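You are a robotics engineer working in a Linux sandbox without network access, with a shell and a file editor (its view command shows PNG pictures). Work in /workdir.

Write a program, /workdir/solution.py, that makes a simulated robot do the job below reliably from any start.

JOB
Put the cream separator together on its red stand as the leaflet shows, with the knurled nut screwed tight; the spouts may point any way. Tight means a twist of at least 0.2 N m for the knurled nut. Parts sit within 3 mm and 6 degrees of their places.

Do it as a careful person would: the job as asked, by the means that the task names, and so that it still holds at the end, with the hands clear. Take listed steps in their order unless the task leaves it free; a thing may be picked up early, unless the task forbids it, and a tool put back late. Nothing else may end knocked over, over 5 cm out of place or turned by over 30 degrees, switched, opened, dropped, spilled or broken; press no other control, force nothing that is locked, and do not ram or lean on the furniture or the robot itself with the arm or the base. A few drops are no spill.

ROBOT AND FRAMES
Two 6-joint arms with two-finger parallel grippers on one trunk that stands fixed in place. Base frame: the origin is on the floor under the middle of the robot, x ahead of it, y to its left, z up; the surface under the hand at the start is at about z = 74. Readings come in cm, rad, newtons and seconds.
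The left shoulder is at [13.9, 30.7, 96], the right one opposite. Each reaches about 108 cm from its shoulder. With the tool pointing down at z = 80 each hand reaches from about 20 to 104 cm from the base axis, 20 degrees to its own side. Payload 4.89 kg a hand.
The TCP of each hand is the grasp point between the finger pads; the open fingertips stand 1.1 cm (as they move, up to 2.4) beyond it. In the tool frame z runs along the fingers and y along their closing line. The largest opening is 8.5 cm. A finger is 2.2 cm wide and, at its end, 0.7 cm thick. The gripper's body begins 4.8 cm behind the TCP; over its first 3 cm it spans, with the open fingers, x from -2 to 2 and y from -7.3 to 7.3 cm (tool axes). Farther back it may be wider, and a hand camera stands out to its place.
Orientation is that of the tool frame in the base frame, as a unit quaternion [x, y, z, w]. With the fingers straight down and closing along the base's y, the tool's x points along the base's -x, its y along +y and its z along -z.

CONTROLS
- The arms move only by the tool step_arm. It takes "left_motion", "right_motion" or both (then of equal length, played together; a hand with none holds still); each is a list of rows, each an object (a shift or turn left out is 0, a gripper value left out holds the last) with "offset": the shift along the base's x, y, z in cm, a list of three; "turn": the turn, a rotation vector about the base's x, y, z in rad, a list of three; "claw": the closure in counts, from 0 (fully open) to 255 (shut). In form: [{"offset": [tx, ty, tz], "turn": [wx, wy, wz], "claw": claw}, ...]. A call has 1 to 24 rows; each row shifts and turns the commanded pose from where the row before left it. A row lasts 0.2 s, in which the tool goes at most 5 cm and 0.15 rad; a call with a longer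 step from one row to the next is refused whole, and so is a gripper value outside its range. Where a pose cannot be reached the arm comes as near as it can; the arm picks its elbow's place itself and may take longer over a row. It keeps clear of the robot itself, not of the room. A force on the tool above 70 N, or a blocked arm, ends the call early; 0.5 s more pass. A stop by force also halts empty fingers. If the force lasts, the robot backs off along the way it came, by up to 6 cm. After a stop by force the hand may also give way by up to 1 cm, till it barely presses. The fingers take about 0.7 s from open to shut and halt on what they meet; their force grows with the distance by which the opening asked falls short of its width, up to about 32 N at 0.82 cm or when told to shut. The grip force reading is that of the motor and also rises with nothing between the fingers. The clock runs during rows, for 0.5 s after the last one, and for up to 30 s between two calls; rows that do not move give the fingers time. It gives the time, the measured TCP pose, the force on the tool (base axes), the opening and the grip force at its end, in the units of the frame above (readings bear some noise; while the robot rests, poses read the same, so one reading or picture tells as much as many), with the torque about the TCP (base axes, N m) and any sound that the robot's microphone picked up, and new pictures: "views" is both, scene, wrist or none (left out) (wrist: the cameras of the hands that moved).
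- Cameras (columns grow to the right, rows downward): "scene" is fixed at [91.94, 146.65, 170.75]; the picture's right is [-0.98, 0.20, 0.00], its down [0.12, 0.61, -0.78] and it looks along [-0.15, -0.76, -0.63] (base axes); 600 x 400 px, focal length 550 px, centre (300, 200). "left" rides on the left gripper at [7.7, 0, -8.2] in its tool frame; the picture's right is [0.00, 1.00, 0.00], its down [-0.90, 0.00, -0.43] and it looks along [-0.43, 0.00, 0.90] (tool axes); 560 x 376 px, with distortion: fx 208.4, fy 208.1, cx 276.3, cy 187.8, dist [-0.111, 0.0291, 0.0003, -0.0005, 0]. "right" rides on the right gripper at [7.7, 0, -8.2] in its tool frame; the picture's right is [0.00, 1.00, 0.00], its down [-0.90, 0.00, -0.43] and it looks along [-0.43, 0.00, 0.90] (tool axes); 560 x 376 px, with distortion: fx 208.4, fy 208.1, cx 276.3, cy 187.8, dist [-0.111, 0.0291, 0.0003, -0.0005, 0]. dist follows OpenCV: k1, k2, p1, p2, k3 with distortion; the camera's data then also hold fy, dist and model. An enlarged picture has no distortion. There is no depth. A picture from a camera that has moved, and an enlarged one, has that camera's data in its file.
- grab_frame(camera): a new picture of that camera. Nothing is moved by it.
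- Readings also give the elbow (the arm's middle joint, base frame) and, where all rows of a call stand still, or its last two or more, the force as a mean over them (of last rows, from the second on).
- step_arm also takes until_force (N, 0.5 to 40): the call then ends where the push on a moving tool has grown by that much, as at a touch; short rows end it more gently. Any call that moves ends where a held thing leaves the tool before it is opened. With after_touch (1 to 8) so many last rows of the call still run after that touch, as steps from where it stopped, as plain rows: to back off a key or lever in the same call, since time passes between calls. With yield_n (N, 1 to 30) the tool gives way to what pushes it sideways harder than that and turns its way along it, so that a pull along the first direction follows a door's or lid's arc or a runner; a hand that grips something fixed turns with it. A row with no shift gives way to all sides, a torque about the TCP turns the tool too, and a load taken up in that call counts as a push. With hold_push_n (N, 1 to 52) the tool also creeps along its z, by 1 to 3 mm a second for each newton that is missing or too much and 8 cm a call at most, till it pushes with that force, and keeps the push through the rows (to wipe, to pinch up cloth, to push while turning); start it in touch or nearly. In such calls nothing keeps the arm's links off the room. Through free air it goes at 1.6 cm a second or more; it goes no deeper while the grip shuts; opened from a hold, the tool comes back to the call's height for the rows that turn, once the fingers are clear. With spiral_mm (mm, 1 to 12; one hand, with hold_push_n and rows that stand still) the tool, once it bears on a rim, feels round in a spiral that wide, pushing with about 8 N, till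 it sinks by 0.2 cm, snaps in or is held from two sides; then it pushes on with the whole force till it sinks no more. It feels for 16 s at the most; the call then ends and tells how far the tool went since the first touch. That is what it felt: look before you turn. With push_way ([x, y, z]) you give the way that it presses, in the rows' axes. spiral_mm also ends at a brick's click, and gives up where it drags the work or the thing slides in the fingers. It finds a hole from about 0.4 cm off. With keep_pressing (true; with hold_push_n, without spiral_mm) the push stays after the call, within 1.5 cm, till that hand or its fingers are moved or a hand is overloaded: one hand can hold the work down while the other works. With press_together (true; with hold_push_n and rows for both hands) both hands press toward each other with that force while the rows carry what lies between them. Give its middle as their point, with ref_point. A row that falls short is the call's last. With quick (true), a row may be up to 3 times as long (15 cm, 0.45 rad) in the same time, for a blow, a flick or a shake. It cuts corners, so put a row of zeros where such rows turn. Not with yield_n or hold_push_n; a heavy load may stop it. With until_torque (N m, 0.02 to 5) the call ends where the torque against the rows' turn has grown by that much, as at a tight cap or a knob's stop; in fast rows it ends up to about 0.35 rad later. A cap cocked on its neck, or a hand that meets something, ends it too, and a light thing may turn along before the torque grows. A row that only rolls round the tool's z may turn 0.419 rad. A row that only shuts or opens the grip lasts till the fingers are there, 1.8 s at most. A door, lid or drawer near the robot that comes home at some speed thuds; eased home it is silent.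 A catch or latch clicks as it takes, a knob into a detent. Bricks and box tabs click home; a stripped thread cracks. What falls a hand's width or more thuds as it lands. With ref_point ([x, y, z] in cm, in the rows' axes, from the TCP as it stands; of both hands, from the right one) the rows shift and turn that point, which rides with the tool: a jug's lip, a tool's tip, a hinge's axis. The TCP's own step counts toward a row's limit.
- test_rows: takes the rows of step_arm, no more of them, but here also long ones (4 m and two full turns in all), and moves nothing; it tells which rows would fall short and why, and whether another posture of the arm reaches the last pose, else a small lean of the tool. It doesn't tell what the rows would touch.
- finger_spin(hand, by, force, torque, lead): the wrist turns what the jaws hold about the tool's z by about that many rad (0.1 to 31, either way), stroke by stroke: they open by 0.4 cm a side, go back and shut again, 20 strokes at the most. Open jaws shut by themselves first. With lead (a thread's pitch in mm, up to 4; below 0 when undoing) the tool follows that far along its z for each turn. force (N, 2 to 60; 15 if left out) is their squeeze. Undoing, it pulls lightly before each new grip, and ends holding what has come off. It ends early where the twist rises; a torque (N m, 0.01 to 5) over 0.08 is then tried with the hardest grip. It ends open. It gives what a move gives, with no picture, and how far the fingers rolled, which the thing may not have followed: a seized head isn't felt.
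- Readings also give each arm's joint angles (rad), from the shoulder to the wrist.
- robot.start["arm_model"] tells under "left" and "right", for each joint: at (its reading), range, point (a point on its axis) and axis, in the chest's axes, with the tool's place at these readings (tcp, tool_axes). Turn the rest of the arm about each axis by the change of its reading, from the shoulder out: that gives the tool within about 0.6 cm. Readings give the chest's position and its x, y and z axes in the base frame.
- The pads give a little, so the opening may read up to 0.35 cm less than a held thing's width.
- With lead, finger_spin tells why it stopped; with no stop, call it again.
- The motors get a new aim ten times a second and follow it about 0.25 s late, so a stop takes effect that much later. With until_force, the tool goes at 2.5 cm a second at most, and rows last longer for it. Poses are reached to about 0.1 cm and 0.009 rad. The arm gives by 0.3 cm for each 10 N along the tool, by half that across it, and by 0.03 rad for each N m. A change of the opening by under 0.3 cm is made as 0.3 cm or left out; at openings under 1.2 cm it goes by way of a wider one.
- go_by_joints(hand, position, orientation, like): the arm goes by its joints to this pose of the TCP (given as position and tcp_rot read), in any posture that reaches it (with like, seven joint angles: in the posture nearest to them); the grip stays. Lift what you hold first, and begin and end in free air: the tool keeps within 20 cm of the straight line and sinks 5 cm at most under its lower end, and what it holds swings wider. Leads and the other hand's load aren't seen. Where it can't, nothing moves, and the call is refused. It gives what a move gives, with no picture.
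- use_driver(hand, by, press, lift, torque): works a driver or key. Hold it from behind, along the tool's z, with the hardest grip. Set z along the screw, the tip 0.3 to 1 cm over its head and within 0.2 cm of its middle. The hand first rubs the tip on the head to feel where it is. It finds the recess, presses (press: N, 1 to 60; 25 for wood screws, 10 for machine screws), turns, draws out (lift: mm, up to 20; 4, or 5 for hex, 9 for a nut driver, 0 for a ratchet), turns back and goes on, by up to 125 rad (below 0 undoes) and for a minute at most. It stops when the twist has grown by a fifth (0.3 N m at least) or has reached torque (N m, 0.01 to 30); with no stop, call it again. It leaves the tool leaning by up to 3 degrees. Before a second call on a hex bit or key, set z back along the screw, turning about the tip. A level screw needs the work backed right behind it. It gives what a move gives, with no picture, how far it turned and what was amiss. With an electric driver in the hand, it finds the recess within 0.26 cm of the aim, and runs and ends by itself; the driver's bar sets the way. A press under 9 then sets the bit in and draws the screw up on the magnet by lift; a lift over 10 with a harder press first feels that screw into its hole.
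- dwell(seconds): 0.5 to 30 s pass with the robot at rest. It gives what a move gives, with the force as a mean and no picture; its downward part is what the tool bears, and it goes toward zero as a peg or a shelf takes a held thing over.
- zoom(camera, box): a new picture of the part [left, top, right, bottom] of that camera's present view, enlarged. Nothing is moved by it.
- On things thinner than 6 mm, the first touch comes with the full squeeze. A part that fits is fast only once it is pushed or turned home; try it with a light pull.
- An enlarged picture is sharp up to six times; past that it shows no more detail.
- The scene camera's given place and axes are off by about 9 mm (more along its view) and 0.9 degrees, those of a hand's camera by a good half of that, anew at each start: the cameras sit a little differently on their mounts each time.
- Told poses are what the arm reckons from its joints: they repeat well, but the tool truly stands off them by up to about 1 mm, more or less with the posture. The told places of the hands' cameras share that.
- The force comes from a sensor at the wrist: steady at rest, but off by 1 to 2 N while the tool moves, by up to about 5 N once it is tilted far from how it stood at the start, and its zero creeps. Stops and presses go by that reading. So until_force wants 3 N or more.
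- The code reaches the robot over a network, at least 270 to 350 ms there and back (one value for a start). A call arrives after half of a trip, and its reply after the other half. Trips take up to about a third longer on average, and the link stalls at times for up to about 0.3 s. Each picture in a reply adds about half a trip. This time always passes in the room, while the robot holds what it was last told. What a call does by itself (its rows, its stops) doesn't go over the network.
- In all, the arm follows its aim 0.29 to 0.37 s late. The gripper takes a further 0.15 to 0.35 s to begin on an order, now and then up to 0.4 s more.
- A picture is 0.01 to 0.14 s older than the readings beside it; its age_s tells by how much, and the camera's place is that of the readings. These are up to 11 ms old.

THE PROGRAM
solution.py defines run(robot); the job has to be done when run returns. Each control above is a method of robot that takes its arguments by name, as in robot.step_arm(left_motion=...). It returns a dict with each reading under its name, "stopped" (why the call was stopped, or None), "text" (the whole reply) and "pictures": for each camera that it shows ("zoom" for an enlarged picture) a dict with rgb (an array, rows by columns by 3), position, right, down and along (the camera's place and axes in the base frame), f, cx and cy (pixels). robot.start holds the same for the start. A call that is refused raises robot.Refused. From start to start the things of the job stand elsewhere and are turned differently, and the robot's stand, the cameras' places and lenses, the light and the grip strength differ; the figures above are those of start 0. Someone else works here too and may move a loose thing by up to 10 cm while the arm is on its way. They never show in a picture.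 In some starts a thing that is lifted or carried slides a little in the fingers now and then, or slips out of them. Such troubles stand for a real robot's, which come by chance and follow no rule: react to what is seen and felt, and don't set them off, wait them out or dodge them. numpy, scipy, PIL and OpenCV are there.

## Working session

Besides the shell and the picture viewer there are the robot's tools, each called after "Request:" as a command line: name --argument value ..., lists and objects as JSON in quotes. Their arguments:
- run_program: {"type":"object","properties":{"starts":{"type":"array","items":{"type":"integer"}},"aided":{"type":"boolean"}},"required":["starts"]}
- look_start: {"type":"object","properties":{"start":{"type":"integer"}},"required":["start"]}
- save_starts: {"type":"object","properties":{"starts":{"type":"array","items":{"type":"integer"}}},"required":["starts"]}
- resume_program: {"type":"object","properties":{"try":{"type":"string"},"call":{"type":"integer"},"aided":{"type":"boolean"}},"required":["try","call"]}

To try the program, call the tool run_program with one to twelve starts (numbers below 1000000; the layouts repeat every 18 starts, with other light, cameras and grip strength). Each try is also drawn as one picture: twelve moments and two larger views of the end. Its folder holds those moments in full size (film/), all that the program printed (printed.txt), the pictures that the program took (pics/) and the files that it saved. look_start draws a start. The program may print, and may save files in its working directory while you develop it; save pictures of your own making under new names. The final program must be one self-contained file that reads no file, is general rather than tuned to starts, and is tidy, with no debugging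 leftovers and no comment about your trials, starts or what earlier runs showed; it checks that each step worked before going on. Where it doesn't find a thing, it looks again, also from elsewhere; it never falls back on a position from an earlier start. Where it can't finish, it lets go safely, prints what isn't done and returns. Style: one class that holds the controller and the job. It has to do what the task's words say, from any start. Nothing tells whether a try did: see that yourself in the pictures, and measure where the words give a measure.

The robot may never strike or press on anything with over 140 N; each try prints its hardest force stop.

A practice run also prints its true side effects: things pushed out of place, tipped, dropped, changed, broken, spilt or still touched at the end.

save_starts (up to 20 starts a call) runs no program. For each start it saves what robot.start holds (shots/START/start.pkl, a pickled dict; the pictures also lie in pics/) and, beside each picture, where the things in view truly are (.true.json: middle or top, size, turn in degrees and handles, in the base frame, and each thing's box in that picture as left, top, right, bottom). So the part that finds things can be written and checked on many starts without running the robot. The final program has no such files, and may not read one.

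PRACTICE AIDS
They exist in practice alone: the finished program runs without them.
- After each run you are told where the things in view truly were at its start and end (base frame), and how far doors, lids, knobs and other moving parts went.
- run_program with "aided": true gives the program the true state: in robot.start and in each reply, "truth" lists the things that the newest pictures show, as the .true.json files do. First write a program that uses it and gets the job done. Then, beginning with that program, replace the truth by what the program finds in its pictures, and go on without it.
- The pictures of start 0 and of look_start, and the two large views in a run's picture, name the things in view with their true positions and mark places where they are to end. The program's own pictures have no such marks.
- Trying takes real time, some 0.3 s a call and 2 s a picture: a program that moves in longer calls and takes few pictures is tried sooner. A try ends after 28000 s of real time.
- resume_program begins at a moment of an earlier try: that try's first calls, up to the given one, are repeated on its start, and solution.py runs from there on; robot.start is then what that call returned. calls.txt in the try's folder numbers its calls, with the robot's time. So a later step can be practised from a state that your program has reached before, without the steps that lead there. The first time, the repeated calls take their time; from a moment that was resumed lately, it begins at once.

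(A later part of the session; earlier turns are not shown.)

```bash
cd /workdir && sed -n 1,330p src/d_job.py
```

```text
    # ------------------------------------------------------------------ getting to know the table

    def survey(self):
        """Finds the stand, the leaflet and the parts, and measures how the hand camera sits."""
        start = [self.view_of(picture, camera) for camera, picture in self.robot.start['pictures'].items()]
        foot, _ = self.spot_stand(start)
        self.hand, self.helper = sorted(('left', 'right'), key=lambda hand: norm(self.shoulder(hand) - foot))
        self.park(self.helper)
        out = unit((foot - self.shoulder(self.hand)) * (1, 1, 0))
        views = []
        for ahead, aside in ((-14, 0), (10, 0), (0, 25), (0, -25), (-35, 0)):
            views += self.look_at(foot + ahead * out + aside * np.cross(UP, out))
            place, redness = self.spot_stand(views[::2])
            if len(views) >= 4 and redness > .8:
                break
        else:
            raise RuntimeError('the red stand is nowhere to be seen')
        self.stack = [SimpleNamespace(kind='stand', pose=frame(place))]
        self.find_leaflet(start + views[::2])
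        views += self.look_at(carry(self.leaflet, np.array([[-30., -14, 0]]))[0])
        self.measure_stand()
        for point in ((36, -24, 0), (36, 0, 0)):
            views += self.look_at(carry(self.leaflet, np.array([point], float))[0])
        self.find_leaflet(views[::2])
        self.recognise(views)
        for point in ((-38, 4, 0), (45, 12, 0), (0, -32, 0), (-35, -30, 0), (50, -30, 0)):
            if self.missing():
                views += self.look_at(carry(self.leaflet, np.array([point], float))[0])
                self.recognise(views[-6:])
        for thing in self.waiting:
            self.homes[thing.kind] = thing.pose
            if 'holder' in PARTS[thing.kind]:
                radius, height = PARTS[thing.kind]['holder']
                self.holders.append((*thing.pose[:2, 3], radius, self.table + height))

    def park(self, hand):
        """Takes a hand out of the way, to its own side."""
        shoulder = self.shoulder(hand)
        self.travel(frame(shoulder + (42, 7 * np.sign(shoulder[1]), 19), DOWN), hand)

    def measure_stand(self):
        """Looks at the stand from near and far and from several sides, to calibrate the camera on it."""
        views = []
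        for attempt in range(2):
            stand = self.stack[0].pose
            out = unit(stand[:2, 3] - self.shoulder(self.hand)[:2])
            heading = np.arctan2(out[1], out[0])
            for height, turn, aside in ((33, .4, 12), (19, 1.4, 0), (14.5, 0, 0), (19, -1.4, 0)):
                yaw = heading + turn + .3 * attempt
                point = stand[:3, 3] + circle(aside, height, yaw + np.pi / 2)
                self.travel(tool_frames(np.r_[point, yaw, 0, 0]), gap=8.5)
                views.append(self.close_view('stand', stand))
            if self.calibrate(views):
                return
            self.mount_error, self.table = np.zeros(6), TABLE
            self.stack[0].pose = frame(self.spot_stand(views + self.look_at(stand[:3, 3]))[0])
        raise RuntimeError('the stand could not be measured')

    def search(self, kind):
        """The nearest waiting part of a kind. If one is missing, looks where it was lost, then everywhere."""
        around = np.r_[self.lost_at.get(kind, self.stack[0].pose[:3, 3])[:2], self.table]
        places = [(36, -24, 0), (36, 2, 0), (5, -28, 0), (-28, -22, 0), (-35, 0, 0)]
        views = []
        for point in (around, around + (-5, 6, 0), around + (-5, -6, 0), *carry(self.leaflet, np.array(places, float))):
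            if kind in self.missing():
                views += self.look_at(point, 22 if len(views) < 6 else 27)
                self.recognise(views[-4:], fallen=True)
        for point in (around, *self.empty_places[::-1][:2]):
            if kind in self.missing():
                self.spot_fallen(kind, np.r_[point[:2], self.table])
        known = [thing for thing in self.waiting if thing.kind == kind]
        if not known:
            doubted, self.empty_places = self.empty_places, []
            raise (RuntimeError if doubted else LookupError)('the %s is nowhere to be seen' % kind)
        return min(known, key=lambda thing: norm(thing.pose[:2, 3] - self.stack[0].pose[:2, 3]) -
                   99 * (not self.at_rest(kind, thing.pose)))

    def spot_fallen(self, kind, around):
        """Looks at a place from three sides and adds a part that lies near it to the waiting ones."""
        views = [self.without_known(self.look_at(around + shift, 22)[1]) for shift in circle(6, 0, TURNS[4::8])]
        pose, quality = self.fit_fallen(kind, around, 11, views)
        if self.likeness(kind, pose, quality, views) > .35:
            self.waiting.append(SimpleNamespace(kind=kind, pose=self.with_heading(kind, pose, views)))

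    # ------------------------------------------------------------------ taking a part

    def forget(self, thing):
        self.waiting = [other for other in self.waiting if other is not thing]

    def doubt(self, thing, reason):
        """Drops what is known of a waiting part, so that it is searched for, and raises."""
        self.forget(thing)
        self.lost_at.setdefault(thing.kind, thing.pose[:3, 3])
        self.empty_places.append(thing.pose[:3, 3])
        raise RuntimeError('the %s is %s' % (thing.kind, reason))

    def locate(self, thing, views, spread):
        """Measures a waiting part anew and tells how far from its known place it is."""
        kind, before, height = thing.kind, thing.pose, extent(thing.kind)[1]
        resting, on_table = self.at_rest(kind, before), not self.over_stand(before)
        pose, quality = self.fit(kind, before, views, (spread, spread, .03, 0, 0, 0))
        if quality < .6 or not resting:
            fits = [self.fit(kind, before, views, (spread, spread, .4, .12, .12, 0), tries=9000)]
            if on_table and not resting and fits[0][1] < .75:
                fits.append(self.fit_fallen(kind, carry(before, UP[None] * height / 2)[0], 2.4, views))
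            askew, better = max(fits, key=lambda fit: fit[1])
            if better > max(quality + .05, .55):
                pose, quality = askew, better
        if quality < .4 or quality < .6 and on_table and self.tint_match(kind, pose, views) < .05:
            self.doubt(thing, 'not where it was')
        for level in self.table + np.array([0, PARTS[kind]['rest']]):
            if pose[2, 2] > np.cos(.08) and .1 < abs(pose[2, 3] - level) < .5:
                flat, fair = self.fit(kind, frame([*pose[:2, 3], level], upright(pose)), views, (.2, .2, 0, 0, 0, 0))
                pose = flat if fair > quality - .15 else pose
        if kind == 'rubber ring' and not resting:
            pose = self.with_heading(kind, pose, views)
        if kind not in self.missing():
            self.lost_at.pop(kind, None)
        thing.pose = pose
        return norm(pose[:3, 3] - before[:3, 3]) + 8 * norm(pose[:3, :3] - before[:3, :3]).max()

    def take(self, thing, place):
        """Looks at a waiting part from just above, pinches it so that it can go to a place, and lifts it."""
        kind, thing.goal = thing.kind, place
        width, opening = PARTS[kind]['grip'][3:]
        for _ in range(3):
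            if 'pipe' in PARTS[kind]:
                self.bring_near(thing)
            grip, rise = self.plan_grip(thing), self.rise_over(kind, thing.pose)
            self.travel(frame(rise) @ thing.pose @ grip, gap=opening)
            if self.locate(thing, [self.close_view(kind, thing.pose)], .5) < 1:
                break
        else:
            self.doubt(thing, 'not clearly seen')
        pose = thing.pose
        goal = pose @ grip
        self.play(self.rows_to(frame(rise) @ goal, pace=.5))
        if self.play(self.rows_by(goal[:3, 3] - self.tool()[:3, 3], 1.5), until_force=8):
            if self.tool()[2, 3] > goal[2, 3] + .25:
                self.play(self.rows_by(rise, 3))
                self.unreached.append(goal)
                raise RuntimeError('the fingers met something over the %s' % kind)
        back = np.linalg.inv(self.tool())
        pinch = pose @ self.pinch_of(kind, grip[None])[0]
        self.play([{'claw': self.counts(width - 1)}])
        if not max(.5 * width - .1, width - .6) < self.gap() < width + .45:
            self.release(opening, rise)
            raise RuntimeError('the fingers did not close on the %s' % kind)
        self.forget(thing)
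        thing.grip, thing.pinch, self.held = back @ pose, back @ pinch, thing
        self.play([{'claw': 255, **row} for row in self.rows_by(self.clear_of(pose), 1.5)])
        self.check_hold()

    def release(self, opening, shift, hand=None):
        if (hand or self.hand) == self.hand:
            self.held = None
        self.play([{'claw': self.counts(opening)}, {}] + self.rows_by(shift, 2.5), hand)

    # ------------------------------------------------------------------ a spout that stands too far off

    def bring_near(self, spout):
        """Looks at a spout, and moves it by its pipe for as long as the fingers can't get at its wall."""
        for _ in range(5):
            views = self.look_at(spout.pose[:3, 3] + 3 * UP, 22)
            self.locate(spout, views, 1)
            spout.pose = self.with_heading(spout.kind, spout.pose, views)
            if self.over_stand(spout.pose) or self.ways_to_take(spout)[2].max() > 1:
                return
            pinch, room = self.pipe_pinch(spout, spout.pose)
            if room > 1.2:
                self.drag(spout, pinch)
            else:
                self.swing_pipe(spout)

    def room_without(self, thing, tools, gap, **options):
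        """The room at tool frames, were this waiting part not there."""
        waiting = self.waiting
        self.forget(thing)
        room = self.clearance(tools, self.hand, gap, **options)
        self.waiting = waiting
        return room

    def pipe_pinch(self, spout, pose):
        """The roomiest tool frame that pinches the end of a spout's pipe at this place, and its room."""
        height, length = PARTS[spout.kind]['pipe']
        angles = combinations(np.arange(-1.1, 1.11, .07), np.arange(-.3, .91, .07), (0, np.pi))
        tools = pose @ frame([length - 1.4, 0, height], Rotation.from_euler('XYZ', angles).as_matrix() @ DOWN)
        tools = tools @ frame([0, 0, -1.5])
        room = np.minimum(*(self.room_without(spout, tools @ frame(-back * UP), 4.5) for back in (0, 4)))
        return tools[np.argmax(room)], room.max()

    def drag(self, spout, pinch):
        """Pulls a spout by its pipe over the table, to where its wall can be pinched."""
        start = spout.pose
        shifts = circle(np.array([6., 8, 10, 12, 14])[:, None], 0, TURNS).reshape(-1, 3)
        costs = 0
        for share in (.4, .7, 1):
            moves = frame(share * shifts)
            room = self.room_without(spout, moves @ pinch, 4.5, near=[spout],
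                                     load=carry(moves @ start, self.hull(spout.kind)))
            costs = np.maximum(costs, self.strain(room))
        for index in np.flatnonzero(costs < 900):
            spout.pose = frame(shifts[index]) @ start
            costs[index] += 2 * np.square(max(4 - self.ways_to_take(spout)[2].max(), 0))
        spout.pose, shift = start, shifts[np.argmin(costs)]
        if costs.min() > 900:
            raise RuntimeError('there is no room to pull the %s nearer' % spout.kind)
        back = -4 * pinch[:3, 2]
        self.travel(frame(back) @ pinch, gap=4.5)
        self.play(self.rows_by(-back, 1), until_force=8)
        self.play([{'claw': 255}])
        if self.gap() > .6:
            before = self.tool()[:3, 3]
            self.play(self.rows_by(shift, 1), until_force=15)
            spout.pose = frame((self.tool()[:3, 3] - before) * (1, 1, 0)) @ start
        self.release(4.5, back)

    def swing_pipe(self, spout):
        """Turns a spout's pipe into reach by pushing it with the tap plug, and puts the plug back."""
        height, length = PARTS[spout.kind]['pipe']

        def swung(angle):
            """A spout that is pushed at its pipe turns about a point behind its middle."""
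            return spout.pose @ frame([-3, 0, 0]) @ turned(angle) @ frame([3, 0, 0])

        angle = max((.4, .6, .8, 1, 1.3, -.4, -.6, -.8, -1, -1.3),
                    key=lambda angle: self.pipe_pinch(spout, swung(angle))[1] - .5 * abs(angle))
        points = carry(swung(np.linspace(-.21 * np.sign(angle), angle - .12 * np.sign(angle), 5)),
                       np.array([[length - 1.8, 0, height]]))[:, 0]
        plug = self.search('tap plug')
        self.take(plug, self.homes.get(plug.kind, plug.pose))
        way = self.plan_sweep(spout, [points[0] + 3.2 * UP, *points, points[-1] + 3.2 * UP])
        if way is not None:
            self.travel(way[0])
            if not self.play(self.rows_along(self.poses_of(way[:-1], self.hand), .15), until_force=9):
                spout.pose = swung(angle)
            self.play(self.rows_by(3.2 * UP, 1.5))
        self.put_back()
        if way is None:
            raise LookupError('the %s is out of reach' % spout.kind)

    def plan_sweep(self, spout, points):
        """Tool frames that lead the held plug's lower end through these points, if there is room."""
        leans = combinations(np.arange(-20, 21) * .05, np.arange(-20, 21) * .05, [0])
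        leans = leans[norm(leans) < 1]
        best, least = None, 900
        for turn in TURNS[::4]:
            tools = [frame(point, spin(leans)) @ turned(turn) @ frame(-.9 * UP) @ np.linalg.inv(self.held.grip)
                     for point in points]
            costs = [self.strain(self.room_without(spout, choices, 1.8)) + 200 * np.maximum(norm(leans) - .7, 0)
                     for choices in tools]
            changes = 300 * np.square(leans[:, None] - leans).sum(-1)
            for index in range(len(points) - 2, -1, -1):
                costs[index] += (changes + costs[index + 1]).min(1)
            picks = [np.argmin(costs[0])]
            for cost in costs[1:]:
                picks.append(np.argmin(changes[picks[-1]] + cost))
            if costs[0].min() < least:
                best, least = np.array([choices[pick] for choices, pick in zip(tools, picks)]), costs[0].min()
        return best

    # ------------------------------------------------------------------ fitting a part

    def bodies(self):
        return [(thing.kind, thing.pose) for thing in self.stack]

    def measure_held(self):
        """Measures how the held part sits in the fingers."""
        thing, tool = self.held, self.tool()
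        pose = tool @ thing.grip
        view = self.close_view(thing.kind, pose)
        sag = 0 if PARTS[thing.kind]['grip'][0] == 0 else .04 if thing.kind == 'rubber ring' else .08
        spread = np.array((.25, .06 + 1.5 * sag, .1 + sag, .015 + sag, .05, .02))
        pinch = tool @ thing.pinch
        pose, quality = self.fit(thing.kind, pose, [view], spread, pinch)
        if quality < .5:
            pose, quality = max((pose, quality), self.fit(thing.kind, tool @ thing.grip, [view, self.wide_view()],
                                                          3 * spread, pinch, tries=9000), key=lambda fit: fit[1])
        self.check_hold()
        if quality > .3:
            thing.grip = np.linalg.inv(tool) @ pose

    def lower(self, distance, force, slow=1.3):
        """Lowers the hand, the last stretch slowly, till it meets this force. Tells whether it did."""
        slow = min(distance, slow)
        rows = self.rows_by(-UP * (distance - slow), 1.5) + self.rows_by(-UP * slow, max(.14, slow / 18))
        stopped = self.play(rows, until_force=force)
        self.check_hold()
        return bool(stopped)

    def height_left(self):
        """How high the held part is over its goal."""
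        return (self.tool() @ self.held.grip)[2, 3] - self.held.goal[2, 3]

    def hover(self, height):
        """Brings the held part exactly over its goal, this high."""
        for _ in range(4):
            miss = (self.held.goal - self.tool() @ self.held.grip)[:3, 3] + height * UP
            if norm(miss * (1, 1, .2)) > .04:
                self.play(self.rows_by(miss, 1))
        self.check_hold()

    def enter_tube(self):
        """Lines the held plug's foot up with the tank's tube, both seen in one picture, and pushes it in."""
        plug = self.held
        self.hover(6.3)
        view = self.close_view('tube', plug.goal)
        foot, quality = self.fit('plug foot', self.tool() @ plug.grip, [view], (.12, .12, 0, 0, 0, 0))
        if quality > .2:
            plug.grip = np.linalg.inv(self.tool()) @ foot
        tube, quality = self.fit('tube', plug.goal, [view], (.2, .2, 0, 0, 0, 0), others=[(plug.kind, foot)])
        if quality > .4:
            plug.goal = tube
        self.hover(2.2)
        self.lower(self.height_left() + .5, 12, 2.7)
        if self.height_left() > 1.55:
            self.play([{}] * 4, hold_push_n=12, spiral_mm=3, push_way=[0, 0, -1])
        self.measure_held()
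        return self.height_left() < 1.55

    def set_down(self):
        """Lowers the held part from over its goal. Tells whether it gets there."""
        kind, seat = self.held.kind, self.held.goal
        if kind == 'tap plug' and self.over_stand(seat):
            return self.enter_tube()
        short = self.release_height(kind, seat)
        touched = self.lower(self.height_left() - short + (0 if short else .5), 5)
        return not touched or self.height_left() < max(short + SLACK, 1.1 if kind == 'knurled nut' else .5)
```

```bash
cd /workdir && sed -n '331,$p' src/d_job.py
```

```text
    def release_height(self, kind, seat):
        """How high over its seat a part is let go, where the hand can't follow it all the way down."""
        if kind == 'skimming disc':
            stem = self.stack[1].pose[2, 3] + extent('bowl bottom')[1]
            return max(.45, stem - 4.5 - (self.tool()[2, 3] - (self.tool() @ self.held.grip)[2, 3]) - seat[2, 3])
        return PARTS[kind].get('drop', 0)

    def seat(self):
        """Carries the held part over its goal, lowers it there and lets go."""
        thing = self.held
        kind, seat, over = thing.kind, thing.goal, self.clear_of(thing.goal)
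        self.travel(frame(over) @ self.plan_seating(TURNS))
        for nudge in ((0, 0), (0, 0), (.12, 0), (-.06, .1), (-.06, -.1), (.2, .15), (-.2, .15), (0, -.25)):
            self.measure_held()
            goal = frame(over + (*nudge, 0)) @ self.plan_seating(np.zeros(1))
            for _ in range(2):
                if norm((self.tool() @ thing.grip - goal @ thing.grip)[:2, 2:] @ [[0, 5], [1, 1]]).max() > .04:
                    self.play(self.rows_to(goal, pace=.4))
            if self.set_down():
                break
            self.play(self.rows_by(over - UP * self.height_left(), 2))
            self.check_hold()
        else:
            raise RuntimeError('the %s does not go down onto its seat' % kind)
        thing.pose = self.tool() @ thing.grip @ frame(-UP * self.release_height(kind, seat))
        top = max(self.top_at(seat), thing.pose[2, 3] + extent(kind)[1])
        if is_wide(kind):     # a pad that has sunk into the thin wall would drag it along in a wide opening
            self.play([{'claw': self.counts(self.gap() + .45)}, {}])
        self.release(PARTS[kind]['grip'][4], UP * max(5, top + 5.4 - self.tool()[2, 3]))

    def put_back(self):
        """Sets the held part down at its goal, where it goes on waiting."""
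        thing = self.held
        self.seat()
        self.waiting.append(thing)

    def inspect(self, thing, lifted=0.):
        """Measures a part on the stand and tells whether it sits in its place, or so much higher."""
        kind, others = thing.kind, self.bodies()[1:2]
        expected = frame(self.seat_of(kind)[:3, 3] + UP * lifted, upright(thing.pose))
        for again in (True,) if kind == 'rubber ring' else (False, True):
            if again:
                self.aim_at(expected[:3, 3] + UP * extent(kind)[1], 13)
            view = self.close_view(kind, expected)
            thing.pose, quality = self.fit(kind, expected, [view], (.12, .12, .15, .02, .02, 0), others=others)
            if again and quality < .6:
                pose, better = self.fit(kind, expected @ frame(UP), [view], (.5, .5, 1.5, .12, .12, 0),
                                        others=others, tries=9000)
                if better > quality + .1:
                    thing.pose, quality = pose, better
            miss = thing.pose[:3, 3] - expected[:3, 3]
            if (quality > (.35 if again else .6) and max(norm(miss[:2]), abs(miss[2])) < SLACK and
                    thing.pose[2, 2] > np.cos(.07) and (kind != 'rubber ring' or self.shows_rubber(view, expected))):
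                return True
        return False

    def shows_rubber(self, view, pose):
        """Whether the ring's red shows all round this place, whose steel has edges much like the ring's."""
        points = carry(pose, circle(*TINTS['rubber ring'][:2], np.arange(36) * np.pi / 18))
        redness = self.colours(view, points, self.bodies()[1:2])[:, 0]
        return np.sum(redness > .5) > .85 * np.isfinite(redness).sum()

    def add(self, kind):
        """Fits the next part, trying again when it has been moved, is lost or sits badly."""
        thing, askew = None, 0
        for _ in range(8):
            try:
                if self.held and self.held is not thing:
                    self.put_back()
                if askew == 2 and is_wide(kind) and kind != 'skim milk spout':
                    askew += 1
                    self.mend_below(thing)
                if self.held is None:
                    if not any(thing is other for other in self.waiting):
                        thing = self.search(kind)
                    self.take(thing, self.seat_of(kind))
                self.seat()
                if kind == 'tap plug':
                    self.press_home(thing)
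                if kind == 'tap plug' or self.inspect(thing, .85 if kind == 'knurled nut' else 0):
                    self.stack.append(thing)
                    self.empty_places, self.unreached = [], []
                    return
                self.waiting.append(thing)
                askew += 1
                print('Trying again: the %s does not sit well' % kind)
            except (RuntimeError, self.robot.Refused) as trouble:
                print('Trying again:', trouble)
        raise LookupError('the %s could not be fitted' % kind)

    def mend_below(self, thing):
        """Sets a part that keeps sitting askew aside, and fits the part that bears it anew if that is off."""
        self.take(thing, self.homes.get(thing.kind, thing.pose))
        self.put_back()
        index = [other.kind for other in self.stack].index(PARTS[thing.kind]['onto'])
        if not self.inspect(self.stack[index]):
            self.stack, upper = self.stack[:index], self.stack[index:]
            for other in upper:
                self.waiting.append(other)
                self.add(other.kind)

    def press_home(self, plug):
        """Presses the plug home with the shut fingertips, after setting it upright if it leans.

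        It is never lifted again, for it would take the tank along.
        """
        seat, height = self.seat_of(plug.kind), extent(plug.kind)[1]
        for attempt in range(4):
            top = carry(plug.pose, height * UP[None])[0]
            over = frame(top + 5 * UP) @ turned(TURNS) @ frame(np.zeros(3), DOWN)
            yaws = self.poses_of(np.concatenate([self.tool()[None], over]), self.hand)[:, 3]
            room = self.clearance(frame(-5 * UP) @ over, self.hand, 4)
            over = over[np.argmin(self.strain(room) + np.abs(yaws[1:] - yaws[0]))]
            lean = (seat[:3, 3] - top) * (1, 1, 0)
            if attempt and norm(lean) > .25:
                self.travel(over, gap=4)
                self.play(self.rows_by(-4.7 * UP, 1), until_force=8)
                self.play([{'claw': 255}])
                self.play(self.rows_by(lean, .1))
                self.release(4, 5 * UP)
                over = frame(lean) @ over
            self.travel(over, gap=0)
            self.lower(5 - fingertip(0) + top[2] - seat[2, 3] - height + 1.8, 38, 4)
            self.play(self.rows_by(5 * UP, 1.5))
            if self.inspect(plug):
                return
        raise LookupError('the plug does not sit upright in the tank')

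    # ------------------------------------------------------------------ the nut

    def hold_hood(self, turning):
        """The other hand takes the hood from the side and presses it down, so that the bowl can't turn."""
        hood = frame(next(thing for thing in self.stack if thing.kind == 'bowl hood').pose[:3, 3])
        grips, tilts = self.grips(0, 1, 3.7, 7.2, (1, 1.1, 1.15, 1.2, 1.25, 1.3, 1.35))
        tools = (hood @ turned(np.arange(72) * np.pi / 36)[None] @ grips[:, None]).reshape(-1, 4, 4)
        back = frame([0, 0, -7])
        room = np.minimum(self.clearance(tools, self.helper, 8.5, near=self.stack),
                          self.clearance(tools @ back, self.helper, 8.5, near=self.stack))
        balls, radii, _, _ = self.arm(tools, self.helper, 7.2)
        sweep, sizes, _, _ = self.arm(turning, self.hand, 4.2)
        apart = norm(balls[:, :15, None, None] - sweep[:, :11]) - radii[:15, None, None] - sizes[:11]
        costs = self.strain(room) + 25 * (apart.min((1, 3)) < .9).mean(1) + 3 * np.repeat(tilts, 72)
        if costs.min() > 900:
            raise LookupError('the other hand can not reach the hood')
        goal = tools[np.argmin(costs)]
        self.travel(goal @ back, self.helper, 8.5)
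        if self.play(self.rows_by(goal[:3, 3] - self.tool(self.helper)[:3, 3], 1), self.helper, until_force=10):
            if norm(goal[:3, 3] - self.tool(self.helper)[:3, 3]) > 1:
                raise RuntimeError('the other hand met something on its way to the hood')
        self.play([{'claw': 255}], self.helper)
        if abs(self.gap(self.helper) - 7.1) > .5:
            raise RuntimeError('the other hand did not close on the hood')
        self.play(self.rows_by(-.8 * UP, .2), self.helper)

    def roll_rows(self, angle, step):
        count = max(1, int(np.ceil(abs(angle) / step)))
        return [{'turn': (self.tool()[:3, 2] * angle / count).tolist()} for _ in range(count)]

    def screw_down(self, nut, tools):
        """Turns the nut stroke by stroke till it takes the twist asked for. Tells whether it does."""
        poses = self.poses_of(tools, self.hand)
        order = np.argsort(poses[:, 3])
        free = np.r_[False, self.clearance(tools[order], self.hand, 4.2, near=self.stack + [nut]) > .8, False]
        first, last = max(np.flatnonzero(np.diff(free)).reshape(-1, 2), key=np.ptp, default=(0, 0))
        if last - first < 4:
            raise RuntimeError('there is no room to turn the nut')
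        begin, stroke = tools[order[last - 1]], poses[order[last - 1], 3] - poses[order[first], 3]
        self.travel(frame(5 * UP) @ begin, gap=4.4)
        self.play(self.rows_by(begin[:3, 3] + .1 * UP - self.tool()[:3, 3], 1.5), until_force=8)
        snug = False
        for count in range(int(80 / stroke) + 2):
            idle = self.state[self.hand + '_torque'][2]
            self.play([{'claw': 255}])
            if abs(self.gap() - 2.95) > .4:
                raise RuntimeError('the fingers did not close on the nut')
            if count == 0:
                self.play(self.rows_by(-.2 * UP, .1))
            if snug and self.twist_home(min(stroke, 1.8), idle):
                return True
            yaw = self.poses_of(self.tool()[None], self.hand)[0, 3]
            snug = bool(self.play(self.roll_rows(yaw - poses[order[first], 3], .3), until_torque=.15))
            yaw = self.poses_of(self.tool()[None], self.hand)[0, 3]
            self.play([{'claw': self.counts(4.2)}] + self.roll_rows(yaw - poses[order[last - 1], 3], .41))
        return False

    def twist_home(self, angle, idle):
        """Turns on in small steps, by this angle at most, till the wrist at rest bears the twist asked for."""
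        for _ in range(int(angle / .12)):
            self.play(self.roll_rows(.12, .06))
            if self.state[self.hand + '_torque'][2] - idle > TIGHT:
                return True
        return False

    def tighten(self):
        """Screws the nut tight while the other hand keeps the bowl from turning."""
        nut = self.stack.pop()
        grip = self.grips(0, .35, 1.2, 2.95, (0,))[0][0]
        turning = self.seat_of(nut.kind) @ turned(np.arange(48) * np.pi / 24) @ grip
        for _ in range(3):
            tight = False
            try:
                self.hold_hood(turning)
                tight = self.screw_down(nut, turning)
            except RuntimeError as trouble:
                print('Trying again:', trouble)
            self.release(5, 6 * UP)
            if norm(self.tool(self.helper)[:2, 3] - nut.pose[:2, 3]) < 8:
                self.release(8.5, -8 * self.tool(self.helper)[:3, 2], self.helper)
            if self.inspect(nut) and tight:
                self.stack.append(nut)
                self.park(self.helper)
                return
        raise LookupError('the nut could not be screwed tight')

    # ------------------------------------------------------------------ the job

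    def stand_back(self):
        """Puts down what is still held, where it was taken, and takes both hands clear."""
        if self.held:
            self.held.goal = self.held.pose
            with suppress(RuntimeError, self.robot.Refused):
                self.seat()
        with suppress(RuntimeError, self.robot.Refused):
            if self.held:
                self.lower(self.tool()[2, 3] - self.table, 5)
                self.release(PARTS[self.held.kind]['grip'][4], 10 * UP)
        for hand in (self.hand, self.helper):
            with suppress(RuntimeError, self.robot.Refused):
                self.park(hand)

    def run(self):
        try:
            self.survey()
            for kind in ORDER:
                self.add(kind)
                if kind == 'knurled nut':
                    self.tighten()
            print('The separator is put together.')
        except (LookupError, RuntimeError, self.robot.Refused) as trouble:
            print('Not finished: %s. Not fitted: %s.' % (trouble, ', '.join(ORDER[max(len(self.stack) - 1, 0):])))
        self.stand_back()


def run(robot):
    Assembler(robot).run()
```

```bash
cd /workdir && cat dev.py && cat vt.py t11.py montage.py && ls runs | tail -30 && ls runs/028_start110 && cat runs/028_start110/printed.txt
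```

```text
# ===== development wrapper (not part of the final program) =====
import pickle, time, traceback, os
np.set_printoptions(precision=2, suppress=True, linewidth=200)
exec(open('/workdir/plan.py').read())
LOG = open('log.txt', 'w')
class Counted:
    def __init__(s, robot): s.r = robot; s.start = robot.start; s.Refused = robot.Refused; s.n = 0; s.truth = None
    def __getattr__(s, name):
        def call(**k):
            s.n += 1; r = getattr(s.r, name)(**k)
            if r.get('truth'): s.truth = r['truth']
            return r
        return call
class Dev(Assembler):
    quiet = False; bestq = 0; drops = {}; fallen = []; go_on = False
    def say(s, *a): print(f"{s.robot.n:3d} {s.state['time_s']:5.0f}", *a, file=LOG, flush=True)
    def true(s, kind, p):
        kind = {'plug foot': 'tap plug', 'tube': 'milk tank'}.get(kind, kind); T = [t for t in s.robot.truth or [] if t['name'] == kind]
        if not T: return ''
        t = min(T, key=lambda t: np.hypot(t['centre'][0] - p[0], t['centre'][1] - p[1]) + abs(t['foot_top_z'][0] - p[2]))
        a = np.radians(t['yaw']); c = np.array(t['centre'][:2]) - ((t['size'][0] - 11.15) / 2 * np.array([np.cos(a), np.sin(a)]) if 'spout' in kind else 0)
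        return f"TRUE {c} {t['foot_top_z']} tilt {t['tilt']} yaw {t['yaw']}"
    def view_of(s, picture, camera):
        v = super().view_of(picture, camera); v.n = s.robot.n; return v
    def fit(s, kind, pose, views, spread, axes=None, others=(), tries=2500):
        P, q = super().fit(kind, pose, views, spread, axes, others, tries)
        if s.quiet: s.bestq = max(s.bestq, q)
        elif tries > 100:
            d = P[:3, 3] - pose[:3, 3]
            s.say('   fit', kind, f'q{q:.2f}', P[:3, 3], 'd', d, 'tilt', np.degrees(swing(P[:3, 2])[:2]).round(1), s.true(kind, P[:3, 3]))
            s.fits.append(dict(n=s.robot.n, kind=kind, pose=pose, P=P, q=q, spread=spread, axes=axes, others=others, cal=s.mount_error, tool=s.tool(), gap=s.gap(),
                               views=[{k: v for k, v in vars(w).items() if k != 'fields'} for w in views]))
            v = views[0]; im = v.rgb[:, :, ::-1].copy()
            for u in s.project(v, carry(P, s.contour(kind, P, v, others)[0])): cv2.circle(im, (int(round(u[0])), int(round(u[1]))), 1, (0, 255, 0), -1)
            cv2.imwrite(f"f{s.robot.n:03d}_{kind.replace(' ', '')[:9]}.png", im)
        return P, q
    def play(s, rows, hand=None, **o):
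        h = hand or s.hand; r = super().play(rows, hand, **o)
        if r or o or (rows and 'claw' in rows[0] and len(rows) == 1):
            s.say('   play', h[0], len(rows), *[f'{k[6:]}={v}' for k, v in o.items()], s.tool(h)[:3, 3], 'F', *s.state[h + '_wrist_force'], 'T', *s.state[h + '_torque'], 'gap', s.gap(h), '| STOP ' + r[11:55] if r else '')
        for line in s.state.get('text', '').split('\n') if rows else []:
            if 'sound' in line.lower() or 'heard' in line.lower() or 'short' in line.lower(): s.say('   text', line[:200])
        return r
    def recognise(s, views, fallen=False):
        n = len(s.waiting); super().recognise(views, fallen)
        s.say('recognise', '|'.join(f'{t.kind[:8]} {t.pose[0,3]:.1f},{t.pose[1,3]:.1f}' for t in s.waiting[n:]), 'MISSING', s.missing())
        s.seen.append([{k: v for k, v in vars(w).items() if k != 'fields'} for w in views])
    def calibrate(s, views):
        r = super().calibrate(views); s.say('calibrate', r, s.stack[0].pose[:3, 3], s.mount_error * [1, 1, 1, 57, 57, 57]); return r
    def with_heading(s, kind, pose, views):
        P = super().with_heading(kind, pose, views)
        if 'pipe' in PARTS[kind] or 'ring' in kind: s.say('   heading', kind, round(np.degrees(np.arctan2(P[1, 0], P[0, 0]))), s.true(kind, P[:3, 3])[-9:])
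        return P
    def shows_rubber(s, view, pose):
        s.say('   redness', s.colours(view, carry(pose, circle(3.57, .3, np.arange(12) * np.pi / 6)), s.bodies()[1:2])[:, 0], 'steel', s.colours(view, carry(pose, circle(2.6, .6, np.arange(6) * np.pi / 3)), s.bodies()[1:2])[:, 0])
        return super().shows_rubber(view, pose)
    def find_leaflet(s, views):
        r = super().find_leaflet(views); s.say('leaflet', round(r, 2), s.leaflet[:2, 3], np.degrees(np.arctan2(*s.leaflet[1::-1, 0])).round(1)); return r
    def plan_grip(s, thing):
        g = super().plan_grip(thing); s.say('  grip', thing.kind, s.poses_of((thing.pose @ g)[None], s.hand)[0]); return g
    def lower(s, d, f, slow=1.3):
        r = super().lower(d, f, slow)
        if s.held: s.say('  lowered', r, 'foot over table %.2f' % ((s.tool() @ s.held.grip)[2, 3] - s.table), 'seat %.2f' % (s.held.goal[2, 3] - s.table))
        return r
    def hover(s, h): super().hover(h); s.say('  hover', h, (s.tool() @ s.held.grip - s.held.goal)[:3, 3], s.tool()[:3, 3])
    def drag(s, sp, p): s.say('  DRAG', sp.pose[:3, 3], s.poses_of(p[None], s.hand)[0], s.pipe_pinch(sp, sp.pose)[1]); super().drag(sp, p); s.say('  dragged', sp.pose[:3, 3])
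    def swing_pipe(s, sp): s.say('  SWING'); s.save('swing'); super().swing_pipe(sp); s.say('  swung', sp.pose[:3, 3], round(np.degrees(np.arctan2(*sp.pose[1::-1, 0]))))
    def plan_sweep(s, sp, pts):
        w = super().plan_sweep(sp, pts); s.say('  sweep', None if w is None else (s.room_without(sp, w, 1.8), w[0, :3, 2], w[-1, :3, 2])); return w
    def inspect(s, thing, lifted=0.):
        r = super().inspect(thing, lifted); s.say('  inspect', thing.kind, r, 'miss', thing.pose[:3, 3] - s.seat_of(thing.kind)[:3, 3]); return r
    def save(s, name):
        pickle.dump({k: v for k, v in vars(s).items() if k not in ('robot', 'state', 'sections', 'fits', 'seen') and not callable(v)}, open(f'state{s.robot.n + s.base:03d}_{name}.pkl', 'wb'))
    def fit_fallen(s, kind, around, reach, views):
        s.save('fallen'); s.fallen.append((s.robot.n, kind, around, [{k: v for k, v in vars(w).items() if k not in ('fields', 'mask')} for w in views], s.robot.truth))
        s.quiet = True; P, q = super().fit_fallen(kind, around, reach, views); s.quiet = False
        s.say('FALLEN', kind, around[:2], reach, carry(P, UP[None] * extent(kind)[1] / 2)[0], 'low %.2f tilt %.0f q %.2f like %.2f' % (lowest(kind, P), np.degrees(np.arccos(P[2, 2])), q, s.likeness(kind, P, q, views)), s.true(kind, P[:3, 3]))
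        return P, q
    def travel(s, goal, hand=None, gap=None):
        if s.held and s.drops.get(s.held.kind) and not hasattr(s.held, 'safe'):
            k = s.held.kind; row = None if k in s.dropped else s.drops[k].pop(0); s.dropped.add(k)
            if row is not None:
                rows = s.rows_along(s.route(goal, s.hand, s.gap()), .7)[:row + 4]; rows[min(row, len(rows) - 1)]['claw'] = s.counts(PARTS[k]['grip'][3] + .9)
                s.play(rows); s.play(s.rows_by(2 * UP, 1)); s.play([{'claw': 255}]); s.say('DROP', k, row, s.tool()[:3, 3]); s.check_hold()
            s.held.safe = True
        return super().travel(goal, hand, gap)
    def add(s, kind):
        if s.skip: s.skip -= 1; return
        global SLACK
        if s.only is not None:
            if kind not in s.only: return
            s.only.remove(kind)
        s.dropped = set(); s.say('ADD', kind); s.save(kind.replace(' ', '')); SLACK = SLACKS.get(kind, .22)
        try: super().add(kind)
        except LookupError as e:
            if not s.go_on: raise
            s.say('GIVEUP', e); s.lost_at.clear(); s.empty_places.clear(); s.held = None; s.gone.append(kind); s.waiting = [t for t in s.waiting if t.kind != kind or s.at_rest(kind, t.pose)]
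    def tighten(s):
        if s.stack[-1].kind != 'knurled nut' or s.no_tighten: return
        s.say('TIGHTEN'); s.save('tighten'); super().tighten()
    def missing(s):
        kinds = list(FULL)
        for k in [t.kind for t in s.stack[1:] + s.waiting] + s.gone:
            if k in kinds: kinds.remove(k)
        return kinds
    def survey(s):
        if not RESUME: return super().survey()
        vars(s).update({k: v for k, v in pickle.load(open(RESUME, 'rb')).items() if k not in ('skip', 'no_tighten', 'base', 'only')})
        s.skip = len(s.stack) - 1; s.base = int(os.path.basename(RESUME)[5:8]); s.no_tighten = 'tighten' not in RESUME and 'knurled nut' in [t.kind for t in s.stack]
FULL = list(ORDER)
_print = print
def run(robot):
    global print
    which = None
    for n in map(int, os.listdir('/workdir/shots')):
        if np.allclose(pickle.load(open(f'/workdir/shots/{n}/start.pkl', 'rb'))['pictures']['scene']['position'], robot.start['pictures'].get('scene', {}).get('position', 0), atol=.02): which = n
    d = Dev(Counted(robot)); d.fits = []; d.seen = []; d.skip = 0; d.base = 0; d.no_tighten = False; d.only = None; d.gone = []
    tweak(which, d)
    def both(*a, **k):
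        _print(*a, **k)
        if 'file' not in k: d.say('PRINT', *a)
    print = both
    try: d.run()
    except Exception: d.say(traceback.format_exc())
    d.save('end'); d.say('END')
    pickle.dump(d.fallen, open('fallen.pkl', 'wb')); pickle.dump(d.fits, open('fits.pkl', 'wb')); pickle.dump(d.seen, open('seen.pkl', 'wb'))
    _print(' ' * 1500)
import sys,pickle,json,time,importlib,numpy as np,cv2
from types import SimpleNamespace as NS
src=''.join(open('/workdir/src/'+f).read() for f in sorted(__import__('os').listdir('/workdir/src')) if f.endswith('.py'))
open('/workdir/sep.py','w').write(src)
import sep; from sep import *
def load(run): return {e['name']:e for e in pickle.load(open(f'/workdir/runs/{run}/log.pkl','rb'))}
def make(s):
    st=pickle.load(open(f'/workdir/shots/{s%18}/start.pkl','rb')); A=Assembler(NS(start=st))
    if s%18 in(3,4,7): A.hand,A.helper='right','left'
    return A
def truth(s):
    T={}
    for c in('left','right','scene'):
        for t in json.load(open(f'/workdir/shots/{s%18}/pics/000_{c}.true.json'))['things']:
            p=np.array([*t['centre'][:2],t['foot_top_z'][0]]); a=np.radians(t['yaw'])
            if 'spout' in t['name']: p[:2]-=(t['size'][0]-11.15)/2*np.array([np.cos(a),np.sin(a)])
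            T[t['name'],tuple(t['centre'])]=(t['name'],p,a)
    return list(T.values())
def V(A,e): A.state=e['st']; return A.view_of(e['pic'],e['hand'])
def overlay(A,v,bodies,sc=1.5):
    im=cv2.resize(v.rgb[:,:,::-1].copy(),None,fx=sc,fy=sc,interpolation=cv2.INTER_CUBIC)
    for i,(k,P) in enumerate(bodies):
        pts,_=A.contour(k,P,v,bodies[:i]+bodies[i+1:])
        for u in A.project(v,carry(P,pts)): cv2.circle(im,tuple(np.round((u+.5)*sc-.5).astype(int).tolist()),1,(0,255,0),-1)
    return im
def sheet(ims,cols,name='/workdir/tmp/a.png'):
    h=max(i.shape[0] for i in ims); w=max(i.shape[1] for i in ims); out=np.zeros((h*-(-len(ims)//cols),w*cols,3),np.uint8)
    for n,i in enumerate(ims): out[n//cols*h:n//cols*h+i.shape[0],n%cols*w:n%cols*w+i.shape[1]]=i
    cv2.imwrite(name,out)
np.set_printoptions(precision=2,suppress=True,linewidth=170)
from vt import *
import os,warnings; warnings.simplefilter("ignore")
np.set_printoptions(precision=2,suppress=True,linewidth=200)
def restore(n,run,state):
    A=make(n); vars(A).update({k:v for k,v in pickle.load(open(f'runs/{run}_start{n}/{state}','rb')).items()}); return A
def views_of(lst): return [NS(**{'mask':1,**v},fields={}) for v in lst]
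if __name__=='__main__':
  import glob
  for n in (0,1,5,8):
    A=restore(n,'010',os.path.basename(sorted(glob.glob(f'runs/010_start{n}/state*'))[0])); S=pickle.load(open(f'runs/010_start{n}/seen.pkl','rb')); V_=views_of(S[0])
    print('start',n,len(V_))
    for kind,p,a in truth(n):
        foot=np.array(p,float)
        near=sorted((v for v in V_ if A.in_sight(v,foot[None]+UP*extent(kind)[1])[0]),key=lambda v:norm(A.eye(v)[:2,3]-foot[:2])/v.focal[0])[:3]
        pose,q=A.fit(kind,frame(foot),near,(.3,.3,0,0,0,0),tries=60)
        r,h,t=TINTS[kind]; ang=np.arange(24)*np.pi/12; around=np.r_[pose[:2,3],74]+circle(extent(kind)[0]+2,0,ang)
        f=[np.nanmedian(A.colours(v,carry(pose,circle(r,h,ang)),[(kind,pose)]),0)-np.nanmedian(A.colours(v,around,[(kind,pose)]),0) for v in near]
        print(f'  {kind:16s} q{q:.2f} tint {A.tint_match(kind,pose,near):.2f}',np.nanmean(f,0),t,len(near))
import sys, cv2, numpy as np
def montage(files,out,cols=2,scale=1.0,label=True):
    ims=[]
    for f in files:
        im=cv2.imread(f) if isinstance(f,str) else f
        if scale!=1: im=cv2.resize(im,None,fx=scale,fy=scale,interpolation=cv2.INTER_AREA if scale<1 else cv2.INTER_CUBIC)
        if label and isinstance(f,str): cv2.putText(im,f.split('/')[-1][:-4],(3,14),0,0.45,(0,255,255),1)
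        ims.append(im)
    H=max(i.shape[0] for i in ims);W=max(i.shape[1] for i in ims)
    R=-(-len(ims)//cols)
    M=np.zeros((R*H,cols*W,3),np.uint8)
    for k,i in enumerate(ims): M[k//cols*H:k//cols*H+i.shape[0],k%cols*W:k%cols*W+i.shape[1]]=i
    cv2.imwrite(out,M)
if __name__=='__main__':
    montage(sys.argv[4:],sys.argv[1],int(sys.argv[2]),float(sys.argv[3]))
022_start11
022_start14
022_start2
022_start3
022_start4
022_start5
022_start6
022_start7
022_start8
022_start9
023_start11
023_start14
023_start5
023_start9
024_start9
025_start9
026_start9
027_start9
028_start108
028_start109
028_start110
028_start111
028_start112
028_start113
028_start114
028_start115
028_start116
028_start117
028_start118
028_start119
calls.txt
film
film.png
pics
printed.txt
solution.py
Trying again: the knurled nut slipped from the fingers
Trying again: the knurled nut is out of reach
Trying again: the knurled nut is not where it was
Trying again: the knurled nut is out of reach
Trying again: the knurled nut is out of reach
Trying again: the knurled nut is out of reach
Trying again: the knurled nut is out of reach
Trying again: the knurled nut is out of reach
Not finished: the knurled nut could not be fitted. Not fitted: knurled nut, skim milk spout, cream spout, float chamber, float, milk tank, tap plug.
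```

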